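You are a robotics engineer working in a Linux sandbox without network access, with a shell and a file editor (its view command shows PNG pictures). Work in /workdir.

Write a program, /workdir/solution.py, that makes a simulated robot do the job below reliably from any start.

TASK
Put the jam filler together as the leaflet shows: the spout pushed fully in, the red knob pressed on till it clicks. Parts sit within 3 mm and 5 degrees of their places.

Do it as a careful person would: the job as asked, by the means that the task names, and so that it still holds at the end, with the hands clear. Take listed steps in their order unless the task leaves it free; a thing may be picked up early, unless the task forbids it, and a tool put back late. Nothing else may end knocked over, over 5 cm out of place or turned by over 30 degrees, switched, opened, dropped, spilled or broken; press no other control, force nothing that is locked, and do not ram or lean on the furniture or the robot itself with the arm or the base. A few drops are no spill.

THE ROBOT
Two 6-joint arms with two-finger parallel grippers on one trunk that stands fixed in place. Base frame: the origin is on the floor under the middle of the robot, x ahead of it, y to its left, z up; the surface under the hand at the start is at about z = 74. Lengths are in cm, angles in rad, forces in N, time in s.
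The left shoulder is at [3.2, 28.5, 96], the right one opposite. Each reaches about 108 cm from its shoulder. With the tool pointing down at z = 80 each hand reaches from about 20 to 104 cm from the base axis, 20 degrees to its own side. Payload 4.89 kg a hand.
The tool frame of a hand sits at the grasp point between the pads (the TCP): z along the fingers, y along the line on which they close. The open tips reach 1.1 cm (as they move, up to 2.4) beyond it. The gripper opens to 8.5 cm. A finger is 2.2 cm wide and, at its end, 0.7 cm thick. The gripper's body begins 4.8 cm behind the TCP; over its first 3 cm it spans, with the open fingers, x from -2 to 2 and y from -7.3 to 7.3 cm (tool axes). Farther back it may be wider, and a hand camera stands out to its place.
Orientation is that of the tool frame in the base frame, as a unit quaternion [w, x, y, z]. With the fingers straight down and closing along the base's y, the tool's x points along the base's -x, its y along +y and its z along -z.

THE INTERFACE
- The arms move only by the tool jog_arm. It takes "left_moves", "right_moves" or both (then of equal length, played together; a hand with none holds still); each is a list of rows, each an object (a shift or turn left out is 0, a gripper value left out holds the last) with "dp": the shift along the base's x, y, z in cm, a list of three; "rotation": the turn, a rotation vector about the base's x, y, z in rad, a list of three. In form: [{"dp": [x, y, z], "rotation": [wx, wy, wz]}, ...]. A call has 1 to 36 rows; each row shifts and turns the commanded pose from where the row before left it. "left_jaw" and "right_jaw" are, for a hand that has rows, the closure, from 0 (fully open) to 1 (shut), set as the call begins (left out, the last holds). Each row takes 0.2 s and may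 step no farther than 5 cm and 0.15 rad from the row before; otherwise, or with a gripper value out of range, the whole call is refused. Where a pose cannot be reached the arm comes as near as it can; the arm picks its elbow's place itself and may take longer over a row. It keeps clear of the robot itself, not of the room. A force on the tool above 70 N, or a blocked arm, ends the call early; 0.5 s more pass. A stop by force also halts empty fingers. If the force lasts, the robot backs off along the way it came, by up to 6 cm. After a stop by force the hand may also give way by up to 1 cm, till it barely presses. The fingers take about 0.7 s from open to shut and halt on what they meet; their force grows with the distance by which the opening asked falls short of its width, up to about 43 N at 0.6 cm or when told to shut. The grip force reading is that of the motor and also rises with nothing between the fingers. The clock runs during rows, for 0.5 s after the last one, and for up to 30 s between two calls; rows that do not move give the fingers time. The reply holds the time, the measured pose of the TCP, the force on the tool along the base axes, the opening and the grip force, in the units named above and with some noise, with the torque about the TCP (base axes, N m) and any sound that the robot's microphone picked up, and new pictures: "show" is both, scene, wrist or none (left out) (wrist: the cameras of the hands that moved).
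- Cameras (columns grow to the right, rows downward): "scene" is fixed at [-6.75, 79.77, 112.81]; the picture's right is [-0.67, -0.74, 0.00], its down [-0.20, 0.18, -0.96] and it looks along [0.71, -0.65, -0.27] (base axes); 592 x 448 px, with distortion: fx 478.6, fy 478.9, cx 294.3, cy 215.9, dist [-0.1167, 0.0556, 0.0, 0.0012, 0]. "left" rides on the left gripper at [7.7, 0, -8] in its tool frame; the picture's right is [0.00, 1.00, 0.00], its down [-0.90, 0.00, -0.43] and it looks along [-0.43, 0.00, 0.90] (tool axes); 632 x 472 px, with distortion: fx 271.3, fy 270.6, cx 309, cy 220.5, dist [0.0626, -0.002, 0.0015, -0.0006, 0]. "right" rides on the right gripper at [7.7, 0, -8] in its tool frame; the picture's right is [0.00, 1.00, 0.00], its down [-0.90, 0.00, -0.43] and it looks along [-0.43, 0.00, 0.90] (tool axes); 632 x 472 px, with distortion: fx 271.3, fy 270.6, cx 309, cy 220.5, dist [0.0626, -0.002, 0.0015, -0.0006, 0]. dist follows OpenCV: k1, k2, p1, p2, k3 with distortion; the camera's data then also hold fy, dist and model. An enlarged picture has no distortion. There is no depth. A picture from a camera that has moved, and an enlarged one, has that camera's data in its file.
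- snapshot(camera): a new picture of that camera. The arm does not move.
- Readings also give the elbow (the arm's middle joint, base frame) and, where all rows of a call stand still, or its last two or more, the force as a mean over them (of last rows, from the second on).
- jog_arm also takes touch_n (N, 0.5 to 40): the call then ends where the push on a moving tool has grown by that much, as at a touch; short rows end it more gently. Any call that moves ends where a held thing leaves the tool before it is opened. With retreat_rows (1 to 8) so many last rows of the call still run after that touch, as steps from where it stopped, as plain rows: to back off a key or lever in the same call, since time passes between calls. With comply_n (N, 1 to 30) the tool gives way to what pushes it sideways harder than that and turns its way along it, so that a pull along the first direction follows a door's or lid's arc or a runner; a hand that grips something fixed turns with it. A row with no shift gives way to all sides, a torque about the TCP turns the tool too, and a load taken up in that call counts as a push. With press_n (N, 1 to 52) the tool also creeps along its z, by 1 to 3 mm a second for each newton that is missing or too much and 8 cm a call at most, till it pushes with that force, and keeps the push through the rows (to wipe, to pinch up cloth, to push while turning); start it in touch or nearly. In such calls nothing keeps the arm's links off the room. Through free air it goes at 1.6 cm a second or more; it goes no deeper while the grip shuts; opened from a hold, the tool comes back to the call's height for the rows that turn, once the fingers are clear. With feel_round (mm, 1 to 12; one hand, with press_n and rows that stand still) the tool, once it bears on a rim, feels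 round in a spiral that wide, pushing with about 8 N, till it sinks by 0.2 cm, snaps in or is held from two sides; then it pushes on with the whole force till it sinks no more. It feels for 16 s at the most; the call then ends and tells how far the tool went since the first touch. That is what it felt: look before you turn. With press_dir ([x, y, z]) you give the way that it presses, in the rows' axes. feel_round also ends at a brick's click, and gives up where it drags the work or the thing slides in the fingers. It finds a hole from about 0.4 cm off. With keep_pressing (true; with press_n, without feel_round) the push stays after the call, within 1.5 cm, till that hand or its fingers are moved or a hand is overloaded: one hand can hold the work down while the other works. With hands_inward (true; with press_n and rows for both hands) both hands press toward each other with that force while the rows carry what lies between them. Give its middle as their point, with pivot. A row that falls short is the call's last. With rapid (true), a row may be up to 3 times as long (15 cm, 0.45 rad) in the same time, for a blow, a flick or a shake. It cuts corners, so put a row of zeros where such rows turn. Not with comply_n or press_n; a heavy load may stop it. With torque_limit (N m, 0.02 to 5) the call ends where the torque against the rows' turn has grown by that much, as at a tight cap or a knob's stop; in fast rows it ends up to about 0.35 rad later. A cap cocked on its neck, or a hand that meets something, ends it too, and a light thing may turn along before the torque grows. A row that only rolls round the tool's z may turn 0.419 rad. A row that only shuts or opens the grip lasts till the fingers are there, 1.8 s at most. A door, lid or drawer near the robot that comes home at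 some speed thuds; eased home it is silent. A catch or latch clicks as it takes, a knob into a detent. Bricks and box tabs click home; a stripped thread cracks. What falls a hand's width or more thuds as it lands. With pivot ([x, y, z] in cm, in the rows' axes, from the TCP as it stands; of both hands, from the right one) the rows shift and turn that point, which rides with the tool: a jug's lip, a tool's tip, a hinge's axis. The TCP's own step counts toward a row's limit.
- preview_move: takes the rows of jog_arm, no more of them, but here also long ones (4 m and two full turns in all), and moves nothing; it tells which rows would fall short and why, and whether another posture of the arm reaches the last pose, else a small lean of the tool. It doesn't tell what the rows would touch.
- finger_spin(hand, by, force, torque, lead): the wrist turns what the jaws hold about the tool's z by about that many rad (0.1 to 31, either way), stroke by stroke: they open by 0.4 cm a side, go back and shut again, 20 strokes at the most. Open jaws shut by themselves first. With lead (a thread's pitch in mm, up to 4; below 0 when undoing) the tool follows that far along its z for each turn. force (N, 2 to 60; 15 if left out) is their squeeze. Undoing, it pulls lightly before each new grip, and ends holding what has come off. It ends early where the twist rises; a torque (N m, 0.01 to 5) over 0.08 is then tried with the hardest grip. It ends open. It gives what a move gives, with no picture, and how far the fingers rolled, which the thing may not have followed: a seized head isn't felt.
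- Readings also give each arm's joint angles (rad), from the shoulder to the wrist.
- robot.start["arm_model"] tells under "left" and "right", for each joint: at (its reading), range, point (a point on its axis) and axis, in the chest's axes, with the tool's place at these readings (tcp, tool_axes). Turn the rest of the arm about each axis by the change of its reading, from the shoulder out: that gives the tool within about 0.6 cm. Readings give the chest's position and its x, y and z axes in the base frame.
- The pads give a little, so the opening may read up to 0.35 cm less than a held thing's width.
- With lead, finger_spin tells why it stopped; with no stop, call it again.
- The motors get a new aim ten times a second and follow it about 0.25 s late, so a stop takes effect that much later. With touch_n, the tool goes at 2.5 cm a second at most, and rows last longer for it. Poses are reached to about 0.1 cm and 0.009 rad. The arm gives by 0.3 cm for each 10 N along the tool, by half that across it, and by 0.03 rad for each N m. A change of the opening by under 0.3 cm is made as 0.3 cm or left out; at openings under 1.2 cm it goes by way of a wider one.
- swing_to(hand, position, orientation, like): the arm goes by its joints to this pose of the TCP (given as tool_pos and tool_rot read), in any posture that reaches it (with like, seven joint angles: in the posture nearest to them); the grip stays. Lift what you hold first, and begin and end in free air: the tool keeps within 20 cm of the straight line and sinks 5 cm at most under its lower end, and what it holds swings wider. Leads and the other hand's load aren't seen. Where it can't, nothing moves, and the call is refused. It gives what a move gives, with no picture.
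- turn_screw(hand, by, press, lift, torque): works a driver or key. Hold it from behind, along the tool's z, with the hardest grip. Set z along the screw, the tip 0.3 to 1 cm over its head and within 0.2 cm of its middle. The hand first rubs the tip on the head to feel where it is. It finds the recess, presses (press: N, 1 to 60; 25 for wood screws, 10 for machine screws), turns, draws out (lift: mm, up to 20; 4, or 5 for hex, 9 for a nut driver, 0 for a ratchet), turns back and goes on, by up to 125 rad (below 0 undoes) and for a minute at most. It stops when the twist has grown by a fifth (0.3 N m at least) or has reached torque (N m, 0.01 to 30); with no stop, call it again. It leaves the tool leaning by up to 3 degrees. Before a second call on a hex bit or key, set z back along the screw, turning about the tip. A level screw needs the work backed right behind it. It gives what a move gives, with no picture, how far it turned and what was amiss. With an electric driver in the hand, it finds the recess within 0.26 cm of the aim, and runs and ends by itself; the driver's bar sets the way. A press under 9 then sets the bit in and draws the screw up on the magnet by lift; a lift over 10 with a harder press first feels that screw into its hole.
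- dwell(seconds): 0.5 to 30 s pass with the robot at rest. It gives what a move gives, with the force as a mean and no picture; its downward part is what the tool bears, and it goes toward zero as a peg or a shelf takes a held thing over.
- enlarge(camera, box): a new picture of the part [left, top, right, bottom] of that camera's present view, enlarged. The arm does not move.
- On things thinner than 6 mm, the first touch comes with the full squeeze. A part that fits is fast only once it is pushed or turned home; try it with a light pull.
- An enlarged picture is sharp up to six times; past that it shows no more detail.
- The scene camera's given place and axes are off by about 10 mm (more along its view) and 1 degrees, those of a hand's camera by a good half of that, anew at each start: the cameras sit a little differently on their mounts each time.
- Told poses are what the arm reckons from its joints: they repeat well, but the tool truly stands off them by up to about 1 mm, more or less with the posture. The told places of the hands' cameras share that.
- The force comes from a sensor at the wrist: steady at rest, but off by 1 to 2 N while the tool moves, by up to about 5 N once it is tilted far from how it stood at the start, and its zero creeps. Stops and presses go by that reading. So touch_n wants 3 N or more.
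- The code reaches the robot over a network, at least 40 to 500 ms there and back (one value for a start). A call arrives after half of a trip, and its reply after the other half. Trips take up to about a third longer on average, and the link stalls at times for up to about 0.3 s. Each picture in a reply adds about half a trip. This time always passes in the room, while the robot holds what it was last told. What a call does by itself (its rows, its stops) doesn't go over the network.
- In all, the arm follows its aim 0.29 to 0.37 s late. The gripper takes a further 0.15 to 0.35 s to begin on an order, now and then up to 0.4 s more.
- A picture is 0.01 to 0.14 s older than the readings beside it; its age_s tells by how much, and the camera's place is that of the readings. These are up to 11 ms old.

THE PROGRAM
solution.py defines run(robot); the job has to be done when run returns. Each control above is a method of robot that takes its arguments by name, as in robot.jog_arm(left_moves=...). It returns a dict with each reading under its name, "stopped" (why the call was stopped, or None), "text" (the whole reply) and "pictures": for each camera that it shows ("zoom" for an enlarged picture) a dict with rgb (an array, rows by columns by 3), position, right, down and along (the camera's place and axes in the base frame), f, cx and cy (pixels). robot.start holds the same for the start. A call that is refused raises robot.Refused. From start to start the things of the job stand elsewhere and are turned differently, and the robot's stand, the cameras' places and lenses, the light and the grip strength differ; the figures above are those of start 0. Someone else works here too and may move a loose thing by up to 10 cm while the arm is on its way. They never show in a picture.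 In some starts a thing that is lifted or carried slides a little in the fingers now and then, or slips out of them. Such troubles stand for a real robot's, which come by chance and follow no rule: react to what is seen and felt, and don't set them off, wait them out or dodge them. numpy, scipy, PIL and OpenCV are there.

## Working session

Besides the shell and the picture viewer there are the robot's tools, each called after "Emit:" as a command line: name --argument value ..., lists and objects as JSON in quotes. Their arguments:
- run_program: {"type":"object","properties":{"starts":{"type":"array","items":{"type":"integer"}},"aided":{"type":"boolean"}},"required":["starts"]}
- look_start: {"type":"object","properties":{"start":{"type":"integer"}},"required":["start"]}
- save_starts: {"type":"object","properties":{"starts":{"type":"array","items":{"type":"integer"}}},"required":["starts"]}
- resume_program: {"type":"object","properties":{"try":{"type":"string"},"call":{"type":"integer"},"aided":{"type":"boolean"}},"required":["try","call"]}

Start 0 reads:
time_s: 0.0
left_tool_pos: [56.98, 17.86, 106.92]
left_tool_rot: [0.001, 0.002, 1.0, 0.0]
left_ft_force: [0.0, 0.0, 0.0]
left_wrist_torque: [0.0, 0.0, 0.0]
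left_opening: 8.52
left_gripper_force: 0.0
left_joint angles: [0.202, 0.145, 0.0, 1.602, 1.751, 1.571, 0.199]
left_elbow: [11.9, 40.11, 138.01]
right_tool_pos: [67.54, -28.74, 105.52]
right_tool_rot: [0.0, 0.0, 1.0, 0.0]
right_ft_force: [0.0, 0.0, 0.0]
right_wrist_torque: [0.0, 0.0, 0.0]
right_opening: 8.52
right_gripper_force: 0.0
right_joint angles: [-0.002, 0.309, 0.0, 1.435, 1.744, 1.571, -0.002]
right_elbow: [18.9, -41.29, 136.5]
chest position: [-0.0, 0.0, 95.99]
chest axes: [[1.0, -0.0002, 0.0], [0.0002, 1.0, 0.0], [0.0, 0.0, 1.0]]
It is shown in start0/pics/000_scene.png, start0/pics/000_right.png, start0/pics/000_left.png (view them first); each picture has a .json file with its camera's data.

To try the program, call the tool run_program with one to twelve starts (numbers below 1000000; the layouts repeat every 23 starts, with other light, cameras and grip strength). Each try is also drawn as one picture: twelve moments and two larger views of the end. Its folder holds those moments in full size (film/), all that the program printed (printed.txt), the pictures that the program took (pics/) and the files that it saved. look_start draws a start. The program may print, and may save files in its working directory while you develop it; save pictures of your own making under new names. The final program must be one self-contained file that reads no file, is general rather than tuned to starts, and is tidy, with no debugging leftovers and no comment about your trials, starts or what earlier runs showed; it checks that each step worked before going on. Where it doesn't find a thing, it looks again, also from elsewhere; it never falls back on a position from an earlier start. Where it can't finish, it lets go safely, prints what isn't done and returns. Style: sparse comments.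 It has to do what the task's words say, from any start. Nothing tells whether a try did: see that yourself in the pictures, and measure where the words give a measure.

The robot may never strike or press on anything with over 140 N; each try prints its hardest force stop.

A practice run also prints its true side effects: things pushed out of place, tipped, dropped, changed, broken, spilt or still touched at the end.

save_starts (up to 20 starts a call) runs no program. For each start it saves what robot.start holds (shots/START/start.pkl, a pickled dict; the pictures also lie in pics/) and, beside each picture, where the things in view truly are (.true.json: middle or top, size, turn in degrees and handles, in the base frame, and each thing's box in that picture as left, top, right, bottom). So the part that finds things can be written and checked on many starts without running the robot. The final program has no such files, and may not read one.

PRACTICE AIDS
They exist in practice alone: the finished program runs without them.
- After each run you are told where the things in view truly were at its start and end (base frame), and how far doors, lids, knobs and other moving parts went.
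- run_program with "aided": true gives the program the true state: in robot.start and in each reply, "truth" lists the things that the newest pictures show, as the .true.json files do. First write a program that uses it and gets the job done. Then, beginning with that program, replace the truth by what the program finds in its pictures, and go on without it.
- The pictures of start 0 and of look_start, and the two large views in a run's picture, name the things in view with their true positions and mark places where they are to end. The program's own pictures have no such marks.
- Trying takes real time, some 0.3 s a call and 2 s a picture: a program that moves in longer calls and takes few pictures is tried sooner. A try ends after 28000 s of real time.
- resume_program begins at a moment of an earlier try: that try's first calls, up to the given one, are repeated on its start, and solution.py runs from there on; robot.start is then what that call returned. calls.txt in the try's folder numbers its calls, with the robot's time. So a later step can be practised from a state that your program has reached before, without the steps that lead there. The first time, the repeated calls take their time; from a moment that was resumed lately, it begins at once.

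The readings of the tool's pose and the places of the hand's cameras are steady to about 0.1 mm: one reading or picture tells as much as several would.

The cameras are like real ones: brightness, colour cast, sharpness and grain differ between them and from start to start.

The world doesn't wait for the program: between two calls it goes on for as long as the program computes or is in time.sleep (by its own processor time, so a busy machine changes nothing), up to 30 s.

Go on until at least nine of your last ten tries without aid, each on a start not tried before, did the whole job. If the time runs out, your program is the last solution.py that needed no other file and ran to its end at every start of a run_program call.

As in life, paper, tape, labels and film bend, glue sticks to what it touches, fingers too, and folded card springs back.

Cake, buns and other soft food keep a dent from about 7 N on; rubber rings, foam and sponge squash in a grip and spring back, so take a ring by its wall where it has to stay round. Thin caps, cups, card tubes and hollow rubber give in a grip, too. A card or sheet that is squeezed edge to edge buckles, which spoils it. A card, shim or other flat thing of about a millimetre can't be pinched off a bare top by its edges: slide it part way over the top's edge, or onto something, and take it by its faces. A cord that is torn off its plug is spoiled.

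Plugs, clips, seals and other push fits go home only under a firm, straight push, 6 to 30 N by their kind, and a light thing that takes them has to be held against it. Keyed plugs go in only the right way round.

```bash
cd /workdir; ls -laR . | head -50; cat start0/pics/*.json; nproc; free -g; python3 -V
```

```text
.:
total 16
drwxr-xr-x  4 agent agent 4096 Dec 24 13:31 .
drwxr-xr-x 22 root  root  4096 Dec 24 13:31 ..
drwxr-xr-x  2 agent agent 4096 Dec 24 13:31 pics
drwxr-xr-x  3 agent agent 4096 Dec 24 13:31 start0

./pics:
total 8
drwxr-xr-x 2 agent agent 4096 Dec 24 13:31 .
drwxr-xr-x 4 agent agent 4096 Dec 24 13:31 ..

./start0:
total 12
drwxr-xr-x 3 agent agent 4096 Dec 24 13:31 .
drwxr-xr-x 4 agent agent 4096 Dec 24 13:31 ..
drwxr-xr-x 2 agent agent 4096 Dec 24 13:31 pics

./start0/pics:
total 1200
drwxr-xr-x 2 agent agent   4096 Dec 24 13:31 .
drwxr-xr-x 3 agent agent   4096 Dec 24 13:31 ..
-rw-r--r-- 1 agent agent    273 Jan  1  1970 000_left.json
-rw-r--r-- 1 agent agent 431878 Jan  1  1970 000_left.png
-rw-r--r-- 1 agent agent    273 Jan  1  1970 000_right.json
-rw-r--r-- 1 agent agent 437797 Jan  1  1970 000_right.png
-rw-r--r-- 1 agent agent    272 Jan  1  1970 000_scene.json
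-rw-r--r-- 1 agent agent 334231 Jan  1  1970 000_scene.png
{"position": [49.31, 17.96, 114.88], "right": [0.0043, 1.0, -0.0009], "down": [0.9028, -0.0034, 0.4301], "along": [0.4301, -0.0027, -0.9028], "f": 271.3, "cx": 309.0, "cy": 220.5, "fy": 270.6, "dist": [0.0626, -0.002, 0.0015, -0.0006, 0], "model": "radial", "age_s": 0.027}{"position": [59.87, -28.8, 113.54], "right": [0.0015, 1.0, -0.0011], "down": [0.9035, -0.0008, 0.4285], "along": [0.4285, -0.0016, -0.9035], "f": 271.3, "cx": 309.0, "cy": 220.5, "fy": 270.6, "dist": [0.0626, -0.002, 0.0015, -0.0006, 0], "model": "radial", "age_s": 0.044}{"position": [-6.75, 79.77, 112.81], "right": [-0.6727, -0.7399, 0.0], "down": [-0.1984, 0.1803, -0.9634], "along": [0.7128, -0.6481, -0.2681], "f": 478.6, "cx": 294.3, "cy": 215.9, "fy": 478.9, "dist": [-0.1167, 0.0556, 0.0, 0.0012, 0], "model": "radial", "age_s": 0.078}2
               total        used        free      shared  buff/cache   available
Mem:               3           0           3           0           0           3
Swap:              0           0           0
Python 3.13.15
```

View /workdir/start0/pics/000_scene.png

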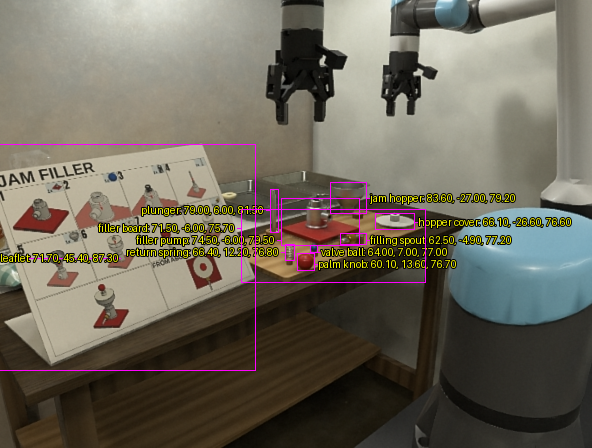

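View /workdir/start0/pics/000_right.png

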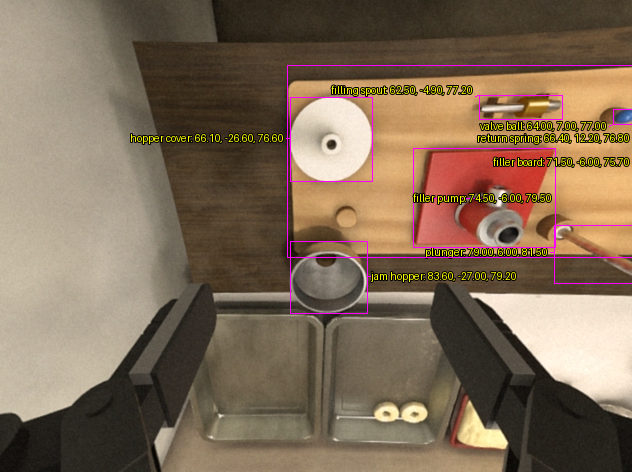

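View /workdir/start0/pics/000_left.png

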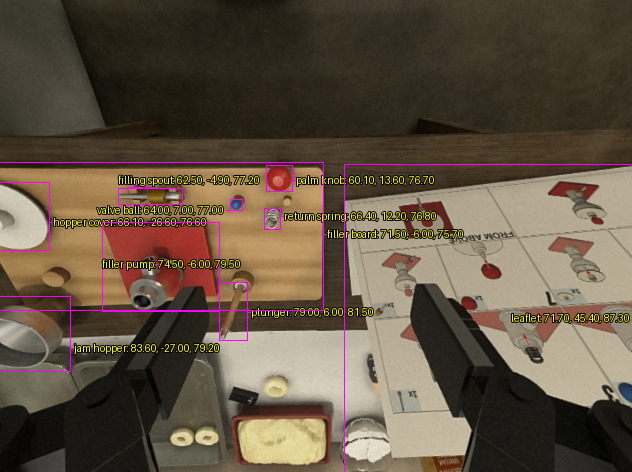

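Emit:
save_starts --starts '[0,1,2,3,4,5,6,7,8,9,10,11,12,13,14,15,16,17,18,19]'

```text
shots/0: start.pkl, pics/000_scene.true.json, pics/000_right.true.json, pics/000_left.true.json
shots/1: start.pkl, pics/000_scene.true.json, pics/000_right.true.json, pics/000_left.true.json
shots/2: start.pkl, pics/000_scene.true.json, pics/000_right.true.json, pics/000_left.true.json
shots/3: start.pkl, pics/000_scene.true.json, pics/000_right.true.json, pics/000_left.true.json
shots/4: start.pkl, pics/000_scene.true.json, pics/000_right.true.json, pics/000_left.true.json
shots/5: start.pkl, pics/000_scene.true.json, pics/000_right.true.json, pics/000_left.true.json
shots/6: start.pkl, pics/000_scene.true.json, pics/000_right.true.json, pics/000_left.true.json
shots/7: start.pkl, pics/000_scene.true.json, pics/000_right.true.json, pics/000_left.true.json
shots/8: start.pkl, pics/000_scene.true.json, pics/000_right.true.json, pics/000_left.true.json
shots/9: start.pkl, pics/000_scene.true.json, pics/000_right.true.json, pics/000_left.true.json
shots/10: start.pkl, pics/000_scene.true.json, pics/000_right.true.json, pics/000_left.true.json
shots/11: start.pkl, pics/000_scene.true.json, pics/000_right.true.json, pics/000_left.true.json
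shots/12: start.pkl, pics/000_scene.true.json, pics/000_right.true.json, pics/000_left.true.json
shots/13: start.pkl, pics/000_scene.true.json, pics/000_right.true.json, pics/000_left.true.json
shots/14: start.pkl, pics/000_scene.true.json, pics/000_right.true.json, pics/000_left.true.json
shots/15: start.pkl, pics/000_scene.true.json, pics/000_right.true.json, pics/000_left.true.json
shots/16: start.pkl, pics/000_scene.true.json, pics/000_right.true.json, pics/000_left.true.json
shots/17: start.pkl, pics/000_scene.true.json, pics/000_right.true.json, pics/000_left.true.json
shots/18: start.pkl, pics/000_scene.true.json, pics/000_right.true.json, pics/000_left.true.json
shots/19: start.pkl, pics/000_scene.true.json, pics/000_right.true.json, pics/000_left.true.json
```

```bash
cd /workdir; ls -R shots | head -30; cat shots/0/pics/*scene.true.json; python3 -c "
import pickle
s=pickle.load(open('shots/0/start.pkl','rb'))
for k,v in s.items():
    if k=='pictures':
        for c,p in v.items(): print(c,{a:(b if a!='rgb' else b.shape) for a,b in p.items()})
    else: print(k,':',v)
"; pip list 2>/dev/null
```

```text
shots:
0
1
10
11
12
13
14
15
16
17
18
19
2
3
4
5
6
7
8
9

shots/0:
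pics
start.pkl

shots/0/pics:
000_left.json
000_left.png
000_left.true.json
{"time_s": 0.0, "things": [{"name": "valve ball", "centre": [64.0, 7.0, 77.0], "size": [1.6, 1.6, 1.6], "yaw": -90.0, "tilt": 0, "foot_top_z": [76.2, 77.8], "box": [310, 245, 317, 252]}, {"name": "return spring", "centre": [66.4, 12.2, 76.8], "size": [2.1, 2.1, 3.2], "yaw": 50.0, "tilt": 0, "foot_top_z": [75.2, 78.4], "box": [285, 244, 294, 260]}, {"name": "plunger", "centre": [79.0, 6.0, 81.5], "size": [2.1, 2.1, 12.6], "yaw": -90.0, "tilt": 0, "foot_top_z": [75.2, 87.8], "box": [270, 189, 278, 232]}, {"name": "jam hopper", "centre": [83.6, -27.0, 79.2], "size": [10.4, 10.4, 8.0], "yaw": 119.0, "tilt": 0, "foot_top_z": [75.2, 83.2], "box": [330, 182, 366, 213]}, {"name": "hopper cover", "centre": [66.1, -26.6, 76.6], "size": [10.6, 10.6, 2.8], "yaw": 47.0, "tilt": 0, "foot_top_z": [75.2, 78.0], "box": [375, 213, 414, 229]}, {"name": "filling spout", "centre": [62.5, -4.9, 77.2], "size": [2.3, 2.3, 8.4], "yaw": 169.0, "tilt": 90, "foot_top_z": [76.0, 78.4], "box": [340, 233, 366, 244]}, {"name": "palm knob", "centre": [60.1, 13.6, 76.7], "size": [3.6, 3.6, 3.1], "yaw": 168.0, "tilt": 0, "foot_top_z": [75.2, 78.3], "box": [297, 253, 314, 270]}, {"name": "filler pump", "centre": [74.5, -6.0, 79.5], "size": [15.0, 14.0, 8.6], "yaw": -90.0, "tilt": 0, "foot_top_z": [75.2, 83.8], "box": [281, 198, 359, 245]}, {"name": "filler board", "centre": [71.5, -6.0, 75.7], "size": [52.0, 25.0, 3.4], "yaw": -90.0, "tilt": 0, "foot_top_z": [74.0, 77.4], "box": [241, 209, 425, 282]}, {"name": "leaflet", "centre": [71.7, 45.4, 87.3], "size": [42.0, 19.3, 26.5], "yaw": -83.0, "tilt": 0, "foot_top_z": [74.0, 100.5], "box": [-15, 144, 255, 370]}]}stopped : None
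text : time_s: 0.0
left_tool_pos: [56.98, 17.86, 106.92]
left_tool_rot: [0.001, 0.002, 1.0, 0.0]
left_ft_force: [0.0, 0.0, 0.0]
left_wrist_torque: [0.0, 0.0, 0.0]
left_opening: 8.52
left_gripper_force: 0.0
left_joint angles: [0.202, 0.145, 0.0, 1.602, 1.751, 1.571, 0.199]
left_elbow: [11.9, 40.11, 138.01]
right_tool_pos: [67.54, -28.74, 105.52]
right_tool_rot: [0.0, 0.0, 1.0, 0.0]
right_ft_force: [0.0, 0.0, 0.0]
right_wrist_torque: [0.0, 0.0, 0.0]
right_opening: 8.52
right_gripper_force: 0.0
right_joint angles: [-0.002, 0.309, 0.0, 1.435, 1.744, 1.571, -0.002]
right_elbow: [18.9, -41.29, 136.5]
chest position: [-0.0, 0.0, 95.99]
chest axes: [[1.0, -0.0002, 0.0], [0.0002, 1.0, 0.0], [0.0, 0.0, 1.0]]
time_s : 0.0
left_tool_pos : [56.98, 17.86, 106.92]
left_tool_rot : [0.001, 0.002, 1.0, 0.0]
left_ft_force : [0.0, 0.0, 0.0]
left_wrist_torque : [0.0, 0.0, 0.0]
left_opening : 8.52
left_gripper_force : 0.0
left_joint angles : [0.202, 0.145, 0.0, 1.602, 1.751, 1.571, 0.199]
left_elbow : [11.9, 40.11, 138.01]
right_tool_pos : [67.54, -28.74, 105.52]
right_tool_rot : [0.0, 0.0, 1.0, 0.0]
right_ft_force : [0.0, 0.0, 0.0]
right_wrist_torque : [0.0, 0.0, 0.0]
right_opening : 8.52
right_gripper_force : 0.0
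right_joint angles : [-0.002, 0.309, 0.0, 1.435, 1.744, 1.571, -0.002]
right_elbow : [18.9, -41.29, 136.5]
chest position : [-0.0, 0.0, 95.99]
chest axes : [[1.0, -0.0002, 0.0], [0.0002, 1.0, 0.0], [0.0, 0.0, 1.0]]
scene {'position': array([ -6.75,  79.77, 112.81]), 'right': array([-0.6727, -0.7399,  0.    ]), 'down': array([-0.1984,  0.1803, -0.9634]), 'along': array([ 0.7128, -0.6481, -0.2681]), 'f': 478.6, 'cx': 294.3, 'cy': 215.9, 'fy': 478.9, 'dist': array([-0.1167,  0.0556,  0.    ,  0.0012,  0.    ]), 'model': 'radial', 'age_s': 0.078, 'rgb': (448, 592, 3)}
right {'position': array([ 59.87, -28.8 , 113.54]), 'right': array([ 0.0015,  1.    , -0.0011]), 'down': array([ 9.035e-01, -8.000e-04,  4.285e-01]), 'along': array([ 0.4285, -0.0016, -0.9035]), 'f': 271.3, 'cx': 309.0, 'cy': 220.5, 'fy': 270.6, 'dist': array([ 0.0626, -0.002 ,  0.0015, -0.0006,  0.    ]), 'model': 'radial', 'age_s': 0.044, 'rgb': (472, 632, 3)}
left {'position': array([ 49.31,  17.96, 114.88]), 'right': array([ 4.3e-03,  1.0e+00, -9.0e-04]), 'down': array([ 0.9028, -0.0034,  0.4301]), 'along': array([ 0.4301, -0.0027, -0.9028]), 'f': 271.3, 'cx': 309.0, 'cy': 220.5, 'fy': 270.6, 'dist': array([ 0.0626, -0.002 ,  0.0015, -0.0006,  0.    ]), 'model': 'radial', 'age_s': 0.027, 'rgb': (472, 632, 3)}
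arm_model : {'left': {'at': [0.20246, 0.14573, 0.0, 1.60308, 1.75039, 1.57097, 0.19932], 'range': [[-2.96706, 2.96706], [-1.65806, 1.95477], [0.0, 0.0], [0.03491, 2.86234], [-1.15192, 4.76475], [-2.96706, 2.96706], [-3.05433, 3.05433]], 'point': [[6.0, 42.0, 0.0], [3.22, 28.48, 0.0], [3.22, 28.48, 0.0], [11.9, 40.07, 42.05], [49.7, 32.31, 35.11], [47.14, 19.87, 35.11], [56.96, 17.86, 25.13]], 'axis': [[0.0, 0.0, -1.0], [0.2011, 0.9796, 0.0], [0.0, 0.0, 0.0], [0.2011, 0.9796, 0.0], [-0.2011, -0.9796, 0.0], [0.9796, -0.2011, 0.0017], [-0.0017, 0.0002, 1.0]], 'slides': [False, False, False, False, False, False, False], 'tcp': [56.98, 17.86, 10.92], 'tool_axes': [[-1.0, 0.0033, -0.0017], [0.0033, 1.0, -0.0002], [0.0017, -0.0002, -1.0]]}, 'right': {'at': [-0.00192, 0.30875, 0.0, 1.43536, 1.74376, 1.57115, -0.00157], 'range': [[-2.96706, 2.96706], [-1.65806, 1.95477], [0.0, 0.0], [0.03491, 2.86234], [-1.15192, 4.76475], [-2.96706, 2.96706], [-3.05433, 3.05433]], 'point': [[6.0, -42.0, 0.0], [6.03, -28.2, 0.0], [6.03, -28.2, 0.0], [18.92, -41.32, 40.49], [57.53, -41.4, 33.73], [57.55, -28.7, 33.73], [67.55, -28.72, 23.73]], 'axis': [[0.0, 0.0, 1.0], [0.0019, 1.0, 0.0], [0.0, 0.0, 0.0], [0.0019, 1.0, 0.0], [-0.0019, -1.0, 0.0], [-1.0, 0.0019, 0.0004], [-0.0004, -0.0003, -1.0]], 'slides': [False, False, False, False, False, False, False], 'tcp': [67.55, -28.72, 9.52], 'tool_axes': [[-1.0, 0.0003, 0.0004], [0.0003, 1.0, -0.0003], [-0.0004, -0.0003, -1.0]]}}
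```

```bash
cd /workdir; python3 -c "
import json,pickle
for i in range(20):
    s=pickle.load(open(f'shots/{i}/start.pkl','rb'))
    th={}
    for c in ['scene','left','right']:
        for t in json.load(open(f'shots/{i}/pics/000_{c}.true.json'))['things']: th[t['name']]=t
    print(i,s['left_tool_pos'],s['right_tool_pos'],s['left_tool_rot'],s['chest position'],s['pictures']['scene']['position'])
    for n,t in th.items(): print('    ',n,t['centre'],t['size'],t['yaw'],t['tilt'],t['foot_top_z'])
" > /tmp/all.txt; head -78 /tmp/all.txt; grep -v '^ ' /tmp/all.txt
python3 -c "
from PIL import Image
for c in ['scene','left','right']:
    ims=[Image.open(f'shots/{i}/pics/000_{c}.png') for i in range(9)]
    w,h=ims[0].size
    M=Image.new('RGB',(3*w,3*h))
    for i,m in enumerate(ims): M.paste(m,((i%3)*w,(i//3)*h))
    M.save(f'/tmp/m_{c}.png')
"
```

```text
0 [56.98, 17.86, 106.92] [67.54, -28.74, 105.52] [0.001, 0.002, 1.0, 0.0] [-0.0, 0.0, 95.99] [ -6.75  79.77 112.81]
     valve ball [64.0, 7.0, 77.0] [1.6, 1.6, 1.6] -90.0 0 [76.2, 77.8]
     return spring [66.4, 12.2, 76.8] [2.1, 2.1, 3.2] 50.0 0 [75.2, 78.4]
     plunger [79.0, 6.0, 81.5] [2.1, 2.1, 12.6] -90.0 0 [75.2, 87.8]
     jam hopper [83.6, -27.0, 79.2] [10.4, 10.4, 8.0] 119.0 0 [75.2, 83.2]
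     hopper cover [66.1, -26.6, 76.6] [10.6, 10.6, 2.8] 47.0 0 [75.2, 78.0]
     filling spout [62.5, -4.9, 77.2] [2.3, 2.3, 8.4] 169.0 90 [76.0, 78.4]
     palm knob [60.1, 13.6, 76.7] [3.6, 3.6, 3.1] 168.0 0 [75.2, 78.3]
     filler pump [74.5, -6.0, 79.5] [15.0, 14.0, 8.6] -90.0 0 [75.2, 83.8]
     filler board [71.5, -6.0, 75.7] [52.0, 25.0, 3.4] -90.0 0 [74.0, 77.4]
     leaflet [71.7, 45.4, 87.3] [42.0, 19.3, 26.5] -83.0 0 [74.0, 100.5]
1 [57.14, 20.92, 101.63] [59.85, -26.02, 100.36] [0.0, 0.0, 1.0, 0.0] [0.01, 0.01, 96.02] [  3.36  99.48 157.04]
     valve ball [74.0, 7.0, 77.0] [1.6, 1.6, 1.6] -90.0 0 [76.2, 77.8]
     return spring [79.7, 10.2, 76.8] [2.1, 2.1, 3.2] -28.0 0 [75.2, 78.4]
     plunger [89.0, 6.0, 81.5] [2.1, 2.1, 12.6] -90.0 0 [75.2, 87.8]
     jam hopper [90.7, -25.8, 79.2] [10.4, 10.4, 8.0] -117.0 0 [75.2, 83.2]
     hopper cover [74.5, -30.8, 76.6] [10.6, 10.6, 2.8] -148.0 0 [75.2, 78.0]
     filling spout [72.5, -4.9, 77.2] [2.3, 2.3, 8.4] 169.0 90 [76.0, 78.4]
     palm knob [87.5, 14.5, 76.7] [3.6, 3.6, 3.1] 18.0 0 [75.2, 78.3]
     filler board [81.5, -6.0, 75.7] [52.0, 25.0, 3.4] -90.0 0 [74.0, 77.4]
     filler pump [84.5, -6.0, 79.5] [15.0, 14.0, 8.6] -90.0 0 [75.2, 83.8]
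     leaflet [85.4, 44.7, 87.3] [42.0, 19.3, 26.5] -82.0 0 [74.0, 100.5]
2 [65.58, 33.22, 110.96] [53.01, -18.24, 109.21] [0.001, 0.0, 1.0, 0.0] [-0.01, 0.0, 96.0] [ 30.12  78.53 144.73]
     valve ball [74.0, 7.0, 77.0] [1.6, 1.6, 1.6] -90.0 0 [76.2, 77.8]
     return spring [76.4, 11.1, 76.8] [2.1, 2.1, 3.2] -73.0 0 [75.2, 78.4]
     plunger [89.0, 6.0, 81.5] [2.1, 2.1, 12.6] -90.0 0 [75.2, 87.8]
     jam hopper [98.8, -27.5, 77.7] [10.4, 10.4, 8.0] -115.0 62 [69.5, 86.0]
     hopper cover [72.6, -32.2, 76.3] [10.6, 10.6, 2.8] -140.0 12 [73.4, 79.3]
     filling spout [72.5, -4.9, 77.2] [2.3, 2.3, 8.4] 175.0 90 [76.0, 78.4]
     palm knob [85.8, 18.8, 76.7] [3.6, 3.6, 3.1] -8.0 0 [75.2, 78.3]
     leaflet [78.7, 45.1, 87.3] [42.0, 19.3, 26.5] -85.0 0 [74.0, 100.5]
3 [54.89, 11.27, 105.99] [50.09, -33.55, 106.6] [0.001, 0.001, 1.0, -0.001] [-0.02, 0.0, 96.0] [-11.33  56.01 121.78]
     valve ball [64.0, -3.0, 77.0] [1.6, 1.6, 1.6] -90.0 0 [76.2, 77.8]
     return spring [87.1, 3.2, 75.0] [2.1, 2.1, 3.2] 90.0 90 [73.9, 76.1]
     plunger [79.0, -4.0, 81.5] [2.1, 2.1, 12.6] -90.0 0 [75.2, 87.8]
     jam hopper [83.0, -34.2, 79.2] [10.4, 10.4, 8.0] 153.0 0 [75.2, 83.2]
     hopper cover [66.3, -39.1, 76.6] [10.6, 10.6, 2.8] 38.0 0 [75.2, 78.0]
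     filling spout [62.5, -14.9, 77.2] [2.3, 2.3, 8.4] 173.0 90 [76.0, 78.4]
     palm knob [57.2, 2.9, 75.5] [3.6, 3.6, 3.1] 144.0 0 [74.0, 77.1]
     leaflet [75.5, 35.0, 87.3] [42.0, 19.3, 26.5] -83.0 0 [74.0, 100.5]
     filler board [71.5, -16.0, 75.7] [52.0, 25.0, 3.4] -90.0 0 [74.0, 77.4]
     filler pump [74.5, -16.0, 79.5] [15.0, 14.0, 8.6] -90.0 0 [75.2, 83.8]
4 [66.16, 26.34, 105.8] [62.2, -29.28, 106.49] [0.0, 0.0, 1.0, 0.0] [-0.01, -0.01, 96.0] [124.96 102.86 120.55]
     valve ball [74.0, 7.0, 77.0] [1.6, 1.6, 1.6] -90.0 0 [76.2, 77.8]
     return spring [80.6, 6.2, 76.8] [2.1, 2.1, 3.2] -161.0 0 [75.2, 78.4]
     plunger [89.0, 6.0, 81.5] [2.1, 2.1, 12.6] -90.0 0 [75.2, 87.8]
     jam hopper [91.3, -22.6, 79.2] [10.4, 10.4, 8.0] 26.0 0 [75.2, 83.2]
     hopper cover [74.7, -24.5, 76.6] [10.6, 10.6, 2.8] -90.0 0 [75.2, 78.0]
     filling spout [72.5, -4.9, 77.2] [2.3, 2.3, 8.4] 169.0 90 [76.0, 78.4]
     palm knob [92.6, 14.0, 76.7] [3.6, 3.6, 3.1] 18.0 0 [75.2, 78.3]
     leaflet [80.5, 46.1, 87.3] [42.0, 19.3, 26.5] -89.0 0 [74.0, 100.5]
     filler pump [84.5, -6.0, 79.5] [15.0, 14.0, 8.6] -90.0 0 [75.2, 83.8]
     filler board [81.5, -6.0, 75.7] [52.0, 25.0, 3.4] -90.0 0 [74.0, 77.4]
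5 [61.98, 21.42, 102.96] [51.5, -22.13, 110.39] [0.0, 0.0, 1.0, 0.0] [0.02, 0.01, 96.0] [  6.09  79.96 125.23]
     valve ball [69.0, 2.0, 77.0] [1.6, 1.6, 1.6] -90.0 0 [76.2, 77.8]
     return spring [67.5, 6.4, 76.8] [2.1, 2.1, 3.2] -151.0 0 [75.2, 78.4]
     plunger [84.0, 1.0, 81.5] [2.1, 2.1, 12.6] -90.0 0 [75.2, 87.8]
     jam hopper [85.3, -32.8, 79.2] [10.4, 10.4, 8.0] 77.0 0 [75.2, 83.2]
     hopper cover [67.1, -29.4, 76.6] [10.6, 10.6, 2.8] 46.0 0 [75.2, 78.0]
     filling spout [67.5, -9.9, 77.2] [2.3, 2.3, 8.4] 169.0 90 [76.0, 78.4]
     palm knob [73.3, 5.5, 76.7] [3.6, 3.6, 3.1] -72.0 0 [75.2, 78.3]
     leaflet [78.0, 41.6, 87.3] [42.0, 19.3, 26.5] -92.0 0 [74.0, 100.5]
6 [50.21, 25.03, 102.67] [68.32, -28.55, 101.46] [0.001, 0.0, 1.0, 0.001] [-0.0, 0.01, 96.02] [  0.61  -1.25 150.  ]
     valve ball [74.0, 7.0, 77.0] [1.6, 1.6, 1.6] -90.0 0 [76.2, 77.8]
     return spring [67.9, 19.0, 75.6] [2.1, 2.1, 3.2] 57.0 0 [74.0, 77.2]
     plunger [89.0, 6.0, 81.5] [2.1, 2.1, 12.6] -90.0 0 [75.2, 87.8]
     jam hopper [90.8, -31.0, 79.2] [10.4, 10.4, 8.0] 12.0 0 [75.2, 83.2]
     hopper cover [72.9, -22.6, 76.6] [10.6, 10.6, 2.8] 144.0 0 [75.2, 78.0]
     filling spout [72.5, -4.9, 77.2] [2.3, 2.3, 8.4] 170.0 90 [76.0, 78.4]
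     palm knob [79.4, 13.9, 76.7] [3.6, 3.6, 3.1] -26.0 0 [75.2, 78.3]
     filler pump [84.5, -6.0, 79.5] [15.0, 14.0, 8.6] -90.0 0 [75.2, 83.8]
     filler board [81.5, -6.0, 75.7] [52.0, 25.0, 3.4] -90.0 0 [74.0, 77.4]
     leaflet [84.8, 45.3, 87.3] [42.0, 19.3, 26.5] -98.0 0 [74.0, 100.5]
7 [60.1, 29.28, 107.55] [62.32, -20.94, 103.02] [0.0, 0.0, 1.0, 0.0] [-0.0, -0.01, 95.99] [ 13.04 126.15 133.44]
     valve ball [74.0, 7.0, 77.0] [1.6, 1.6, 1.6] -90.0 0 [76.2, 77.8]
     return spring [91.3, 14.3, 76.8] [2.1, 2.1, 3.2] -6.0 0 [75.2, 78.4]
     plunger [89.0, 6.0, 81.5] [2.1, 2.1, 12.6] -90.0 0 [75.2, 87.8]
     jam hopper [93.6, -26.6, 79.2] [10.4, 10.4, 8.0] 152.0 0 [75.2, 83.2]
0 [56.98, 17.86, 106.92] [67.54, -28.74, 105.52] [0.001, 0.002, 1.0, 0.0] [-0.0, 0.0, 95.99] [ -6.75  79.77 112.81]
1 [57.14, 20.92, 101.63] [59.85, -26.02, 100.36] [0.0, 0.0, 1.0, 0.0] [0.01, 0.01, 96.02] [  3.36  99.48 157.04]
2 [65.58, 33.22, 110.96] [53.01, -18.24, 109.21] [0.001, 0.0, 1.0, 0.0] [-0.01, 0.0, 96.0] [ 30.12  78.53 144.73]
3 [54.89, 11.27, 105.99] [50.09, -33.55, 106.6] [0.001, 0.001, 1.0, -0.001] [-0.02, 0.0, 96.0] [-11.33  56.01 121.78]
4 [66.16, 26.34, 105.8] [62.2, -29.28, 106.49] [0.0, 0.0, 1.0, 0.0] [-0.01, -0.01, 96.0] [124.96 102.86 120.55]
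5 [61.98, 21.42, 102.96] [51.5, -22.13, 110.39] [0.0, 0.0, 1.0, 0.0] [0.02, 0.01, 96.0] [  6.09  79.96 125.23]
6 [50.21, 25.03, 102.67] [68.32, -28.55, 101.46] [0.001, 0.0, 1.0, 0.001] [-0.0, 0.01, 96.02] [  0.61  -1.25 150.  ]
7 [60.1, 29.28, 107.55] [62.32, -20.94, 103.02] [0.0, 0.0, 1.0, 0.0] [-0.0, -0.01, 95.99] [ 13.04 126.15 133.44]
8 [56.97, 18.25, 106.41] [49.73, -25.83, 106.25] [0.0, 0.001, 1.0, 0.0] [-0.01, 0.01, 96.01] [ 18.14  89.18 132.86]
9 [57.03, 27.8, 104.32] [69.25, -26.12, 103.93] [0.0, 0.0, 1.0, 0.0] [0.0, -0.0, 96.01] [ 13.89  76.87 151.55]
10 [62.1, 24.93, 108.05] [62.01, -26.62, 106.1] [0.0, 0.0, 1.0, 0.0] [-0.0, -0.0, 96.01] [115.62  77.31 156.48]
11 [54.59, 12.98, 110.81] [56.07, -34.98, 103.97] [0.001, -0.001, 1.0, 0.0] [-0.02, -0.0, 96.0] [ -0.84  66.3  120.55]
12 [54.93, 11.03, 100.9] [59.94, -31.13, 107.82] [0.0, 0.0, 1.0, -0.001] [-0.01, -0.01, 96.0] [  0.31  -2.52 149.94]
13 [54.3, 13.91, 101.71] [50.91, -34.46, 100.78] [0.0, 0.0, 1.0, 0.0] [-0.01, -0.01, 96.0] [124.19  43.53 169.85]
14 [52.22, 20.34, 105.5] [57.74, -35.47, 102.15] [0.0, 0.0, 1.0, 0.0] [0.02, 0.01, 95.99] [  0.58  -1.63 150.05]
15 [54.3, 14.01, 108.02] [45.6, -39.73, 102.24] [0.0, 0.0, 1.0, 0.0] [0.0, -0.0, 96.0] [ 15.15 108.21 160.57]
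16 [54.02, 14.89, 109.34] [55.02, -24.78, 107.21] [0.0, 0.0, 1.0, 0.0] [-0.0, 0.0, 96.02] [ 27.14  72.69 150.29]
17 [58.02, 23.97, 103.41] [62.77, -29.04, 100.81] [0.0, 0.001, 1.0, 0.0] [0.0, -0.01, 96.0] [  5.04  82.82 123.45]
18 [65.68, 22.91, 104.13] [53.3, -17.38, 107.37] [0.001, 0.0, 1.0, 0.0] [0.01, 0.01, 96.0] [ 34.96  86.72 141.95]
19 [69.08, 27.5, 102.69] [66.83, -33.02, 104.92] [0.001, -0.001, 1.0, 0.0] [-0.0, -0.02, 96.0] [ 26.27  82.06 148.9 ]
```

View /tmp/m_scene.png

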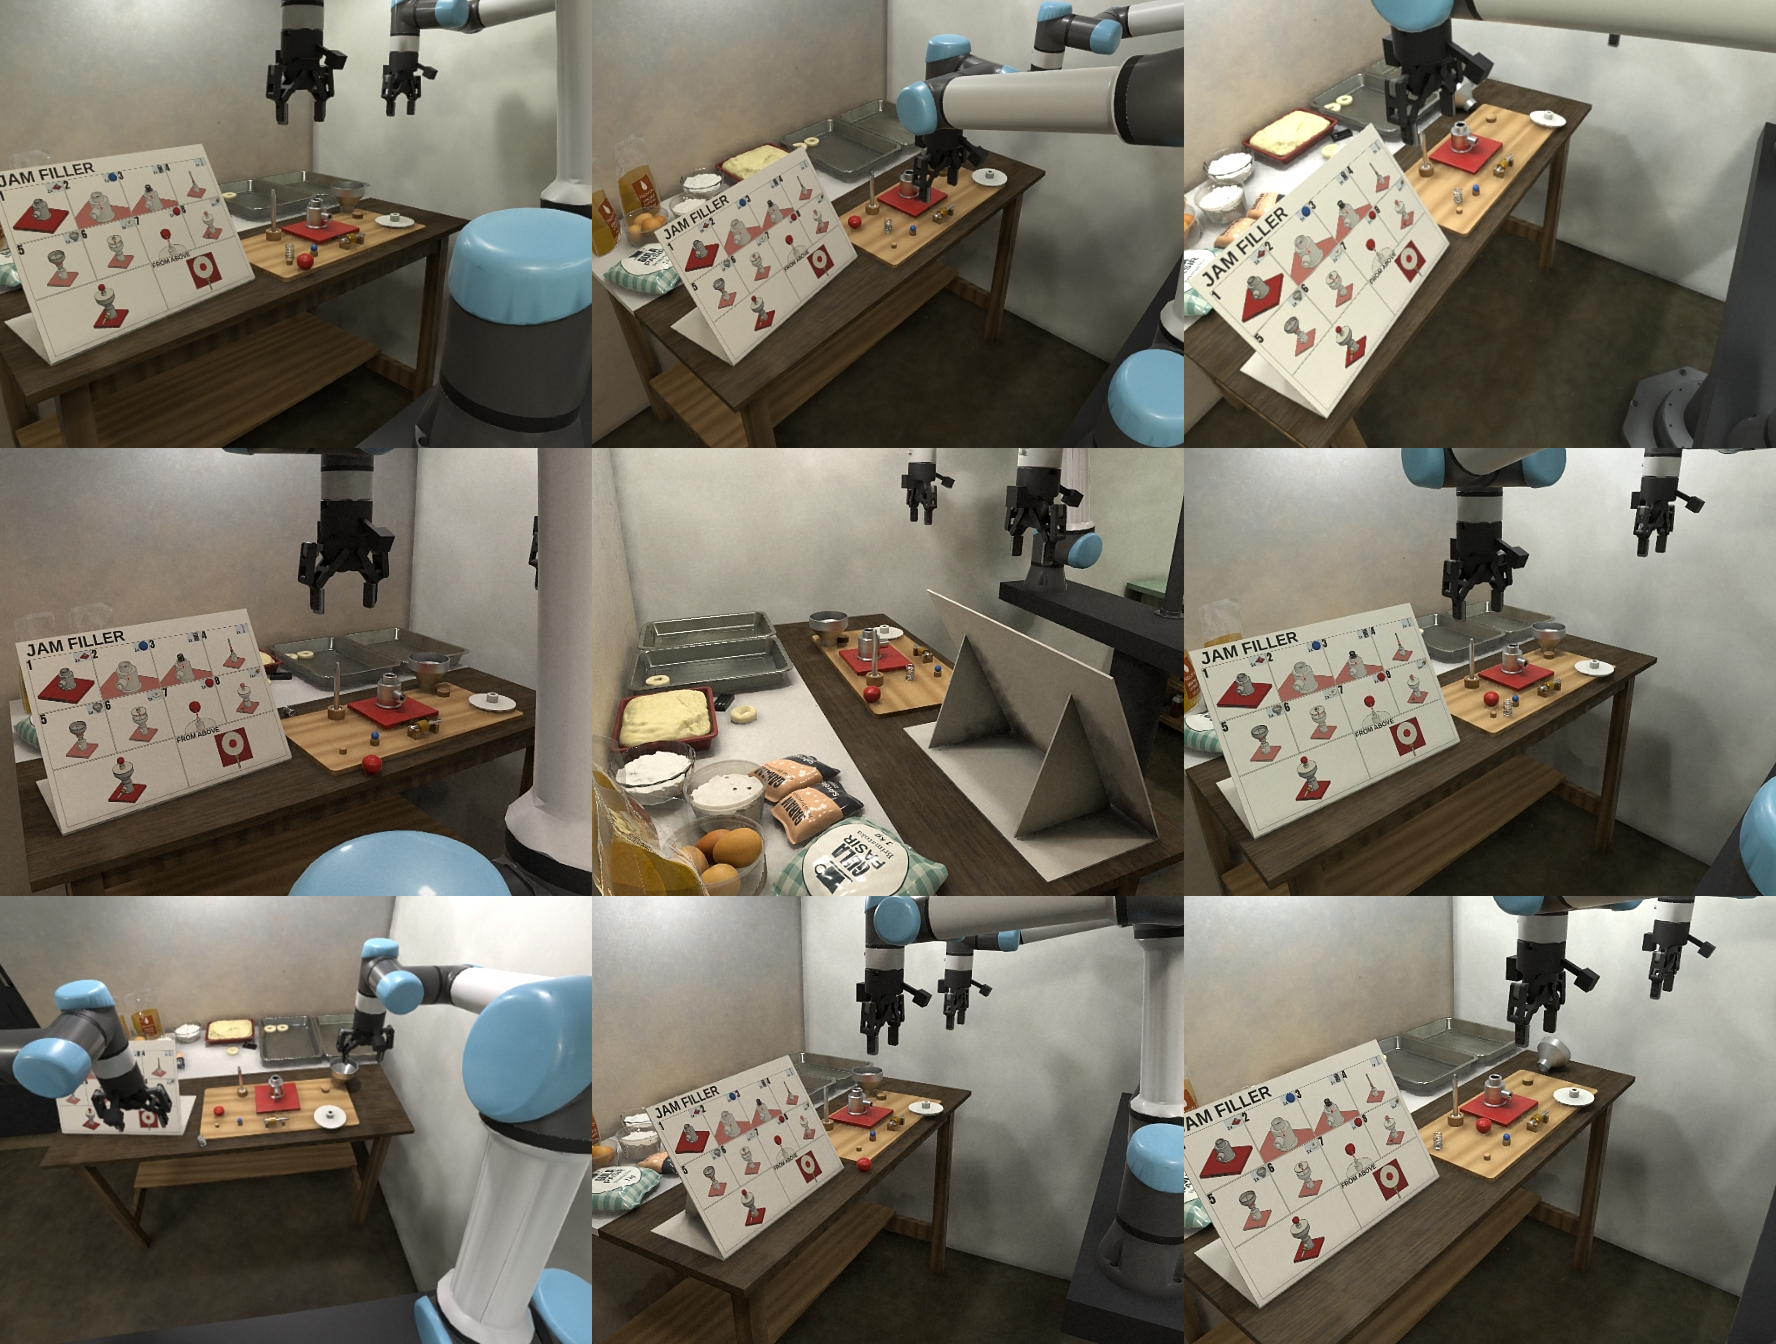

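Emit:
save_starts --starts '[20,21,22,23,24,25,26,27,28,29,30,31,32,33,34,35,36,37,38,39]'

```text
shots/20: start.pkl, pics/000_scene.true.json, pics/000_right.true.json, pics/000_left.true.json
shots/21: start.pkl, pics/000_scene.true.json, pics/000_right.true.json, pics/000_left.true.json
shots/22: start.pkl, pics/000_scene.true.json, pics/000_right.true.json, pics/000_left.true.json
shots/23: start.pkl, pics/000_scene.true.json, pics/000_right.true.json, pics/000_left.true.json
shots/24: start.pkl, pics/000_scene.true.json, pics/000_right.true.json, pics/000_left.true.json
shots/25: start.pkl, pics/000_scene.true.json, pics/000_right.true.json, pics/000_left.true.json
shots/26: start.pkl, pics/000_scene.true.json, pics/000_right.true.json, pics/000_left.true.json
shots/27: start.pkl, pics/000_scene.true.json, pics/000_right.true.json, pics/000_left.true.json
shots/28: start.pkl, pics/000_scene.true.json, pics/000_right.true.json, pics/000_left.true.json
shots/29: start.pkl, pics/000_scene.true.json, pics/000_right.true.json, pics/000_left.true.json
shots/30: start.pkl, pics/000_scene.true.json, pics/000_right.true.json, pics/000_left.true.json
shots/31: start.pkl, pics/000_scene.true.json, pics/000_right.true.json, pics/000_left.true.json
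shots/32: start.pkl, pics/000_scene.true.json, pics/000_right.true.json, pics/000_left.true.json
shots/33: start.pkl, pics/000_scene.true.json, pics/000_right.true.json, pics/000_left.true.json
shots/34: start.pkl, pics/000_scene.true.json, pics/000_right.true.json, pics/000_left.true.json
shots/35: start.pkl, pics/000_scene.true.json, pics/000_right.true.json, pics/000_left.true.json
shots/36: start.pkl, pics/000_scene.true.json, pics/000_right.true.json, pics/000_left.true.json
shots/37: start.pkl, pics/000_scene.true.json, pics/000_right.true.json, pics/000_left.true.json
shots/38: start.pkl, pics/000_scene.true.json, pics/000_right.true.json, pics/000_left.true.json
shots/39: start.pkl, pics/000_scene.true.json, pics/000_right.true.json, pics/000_left.true.json
```

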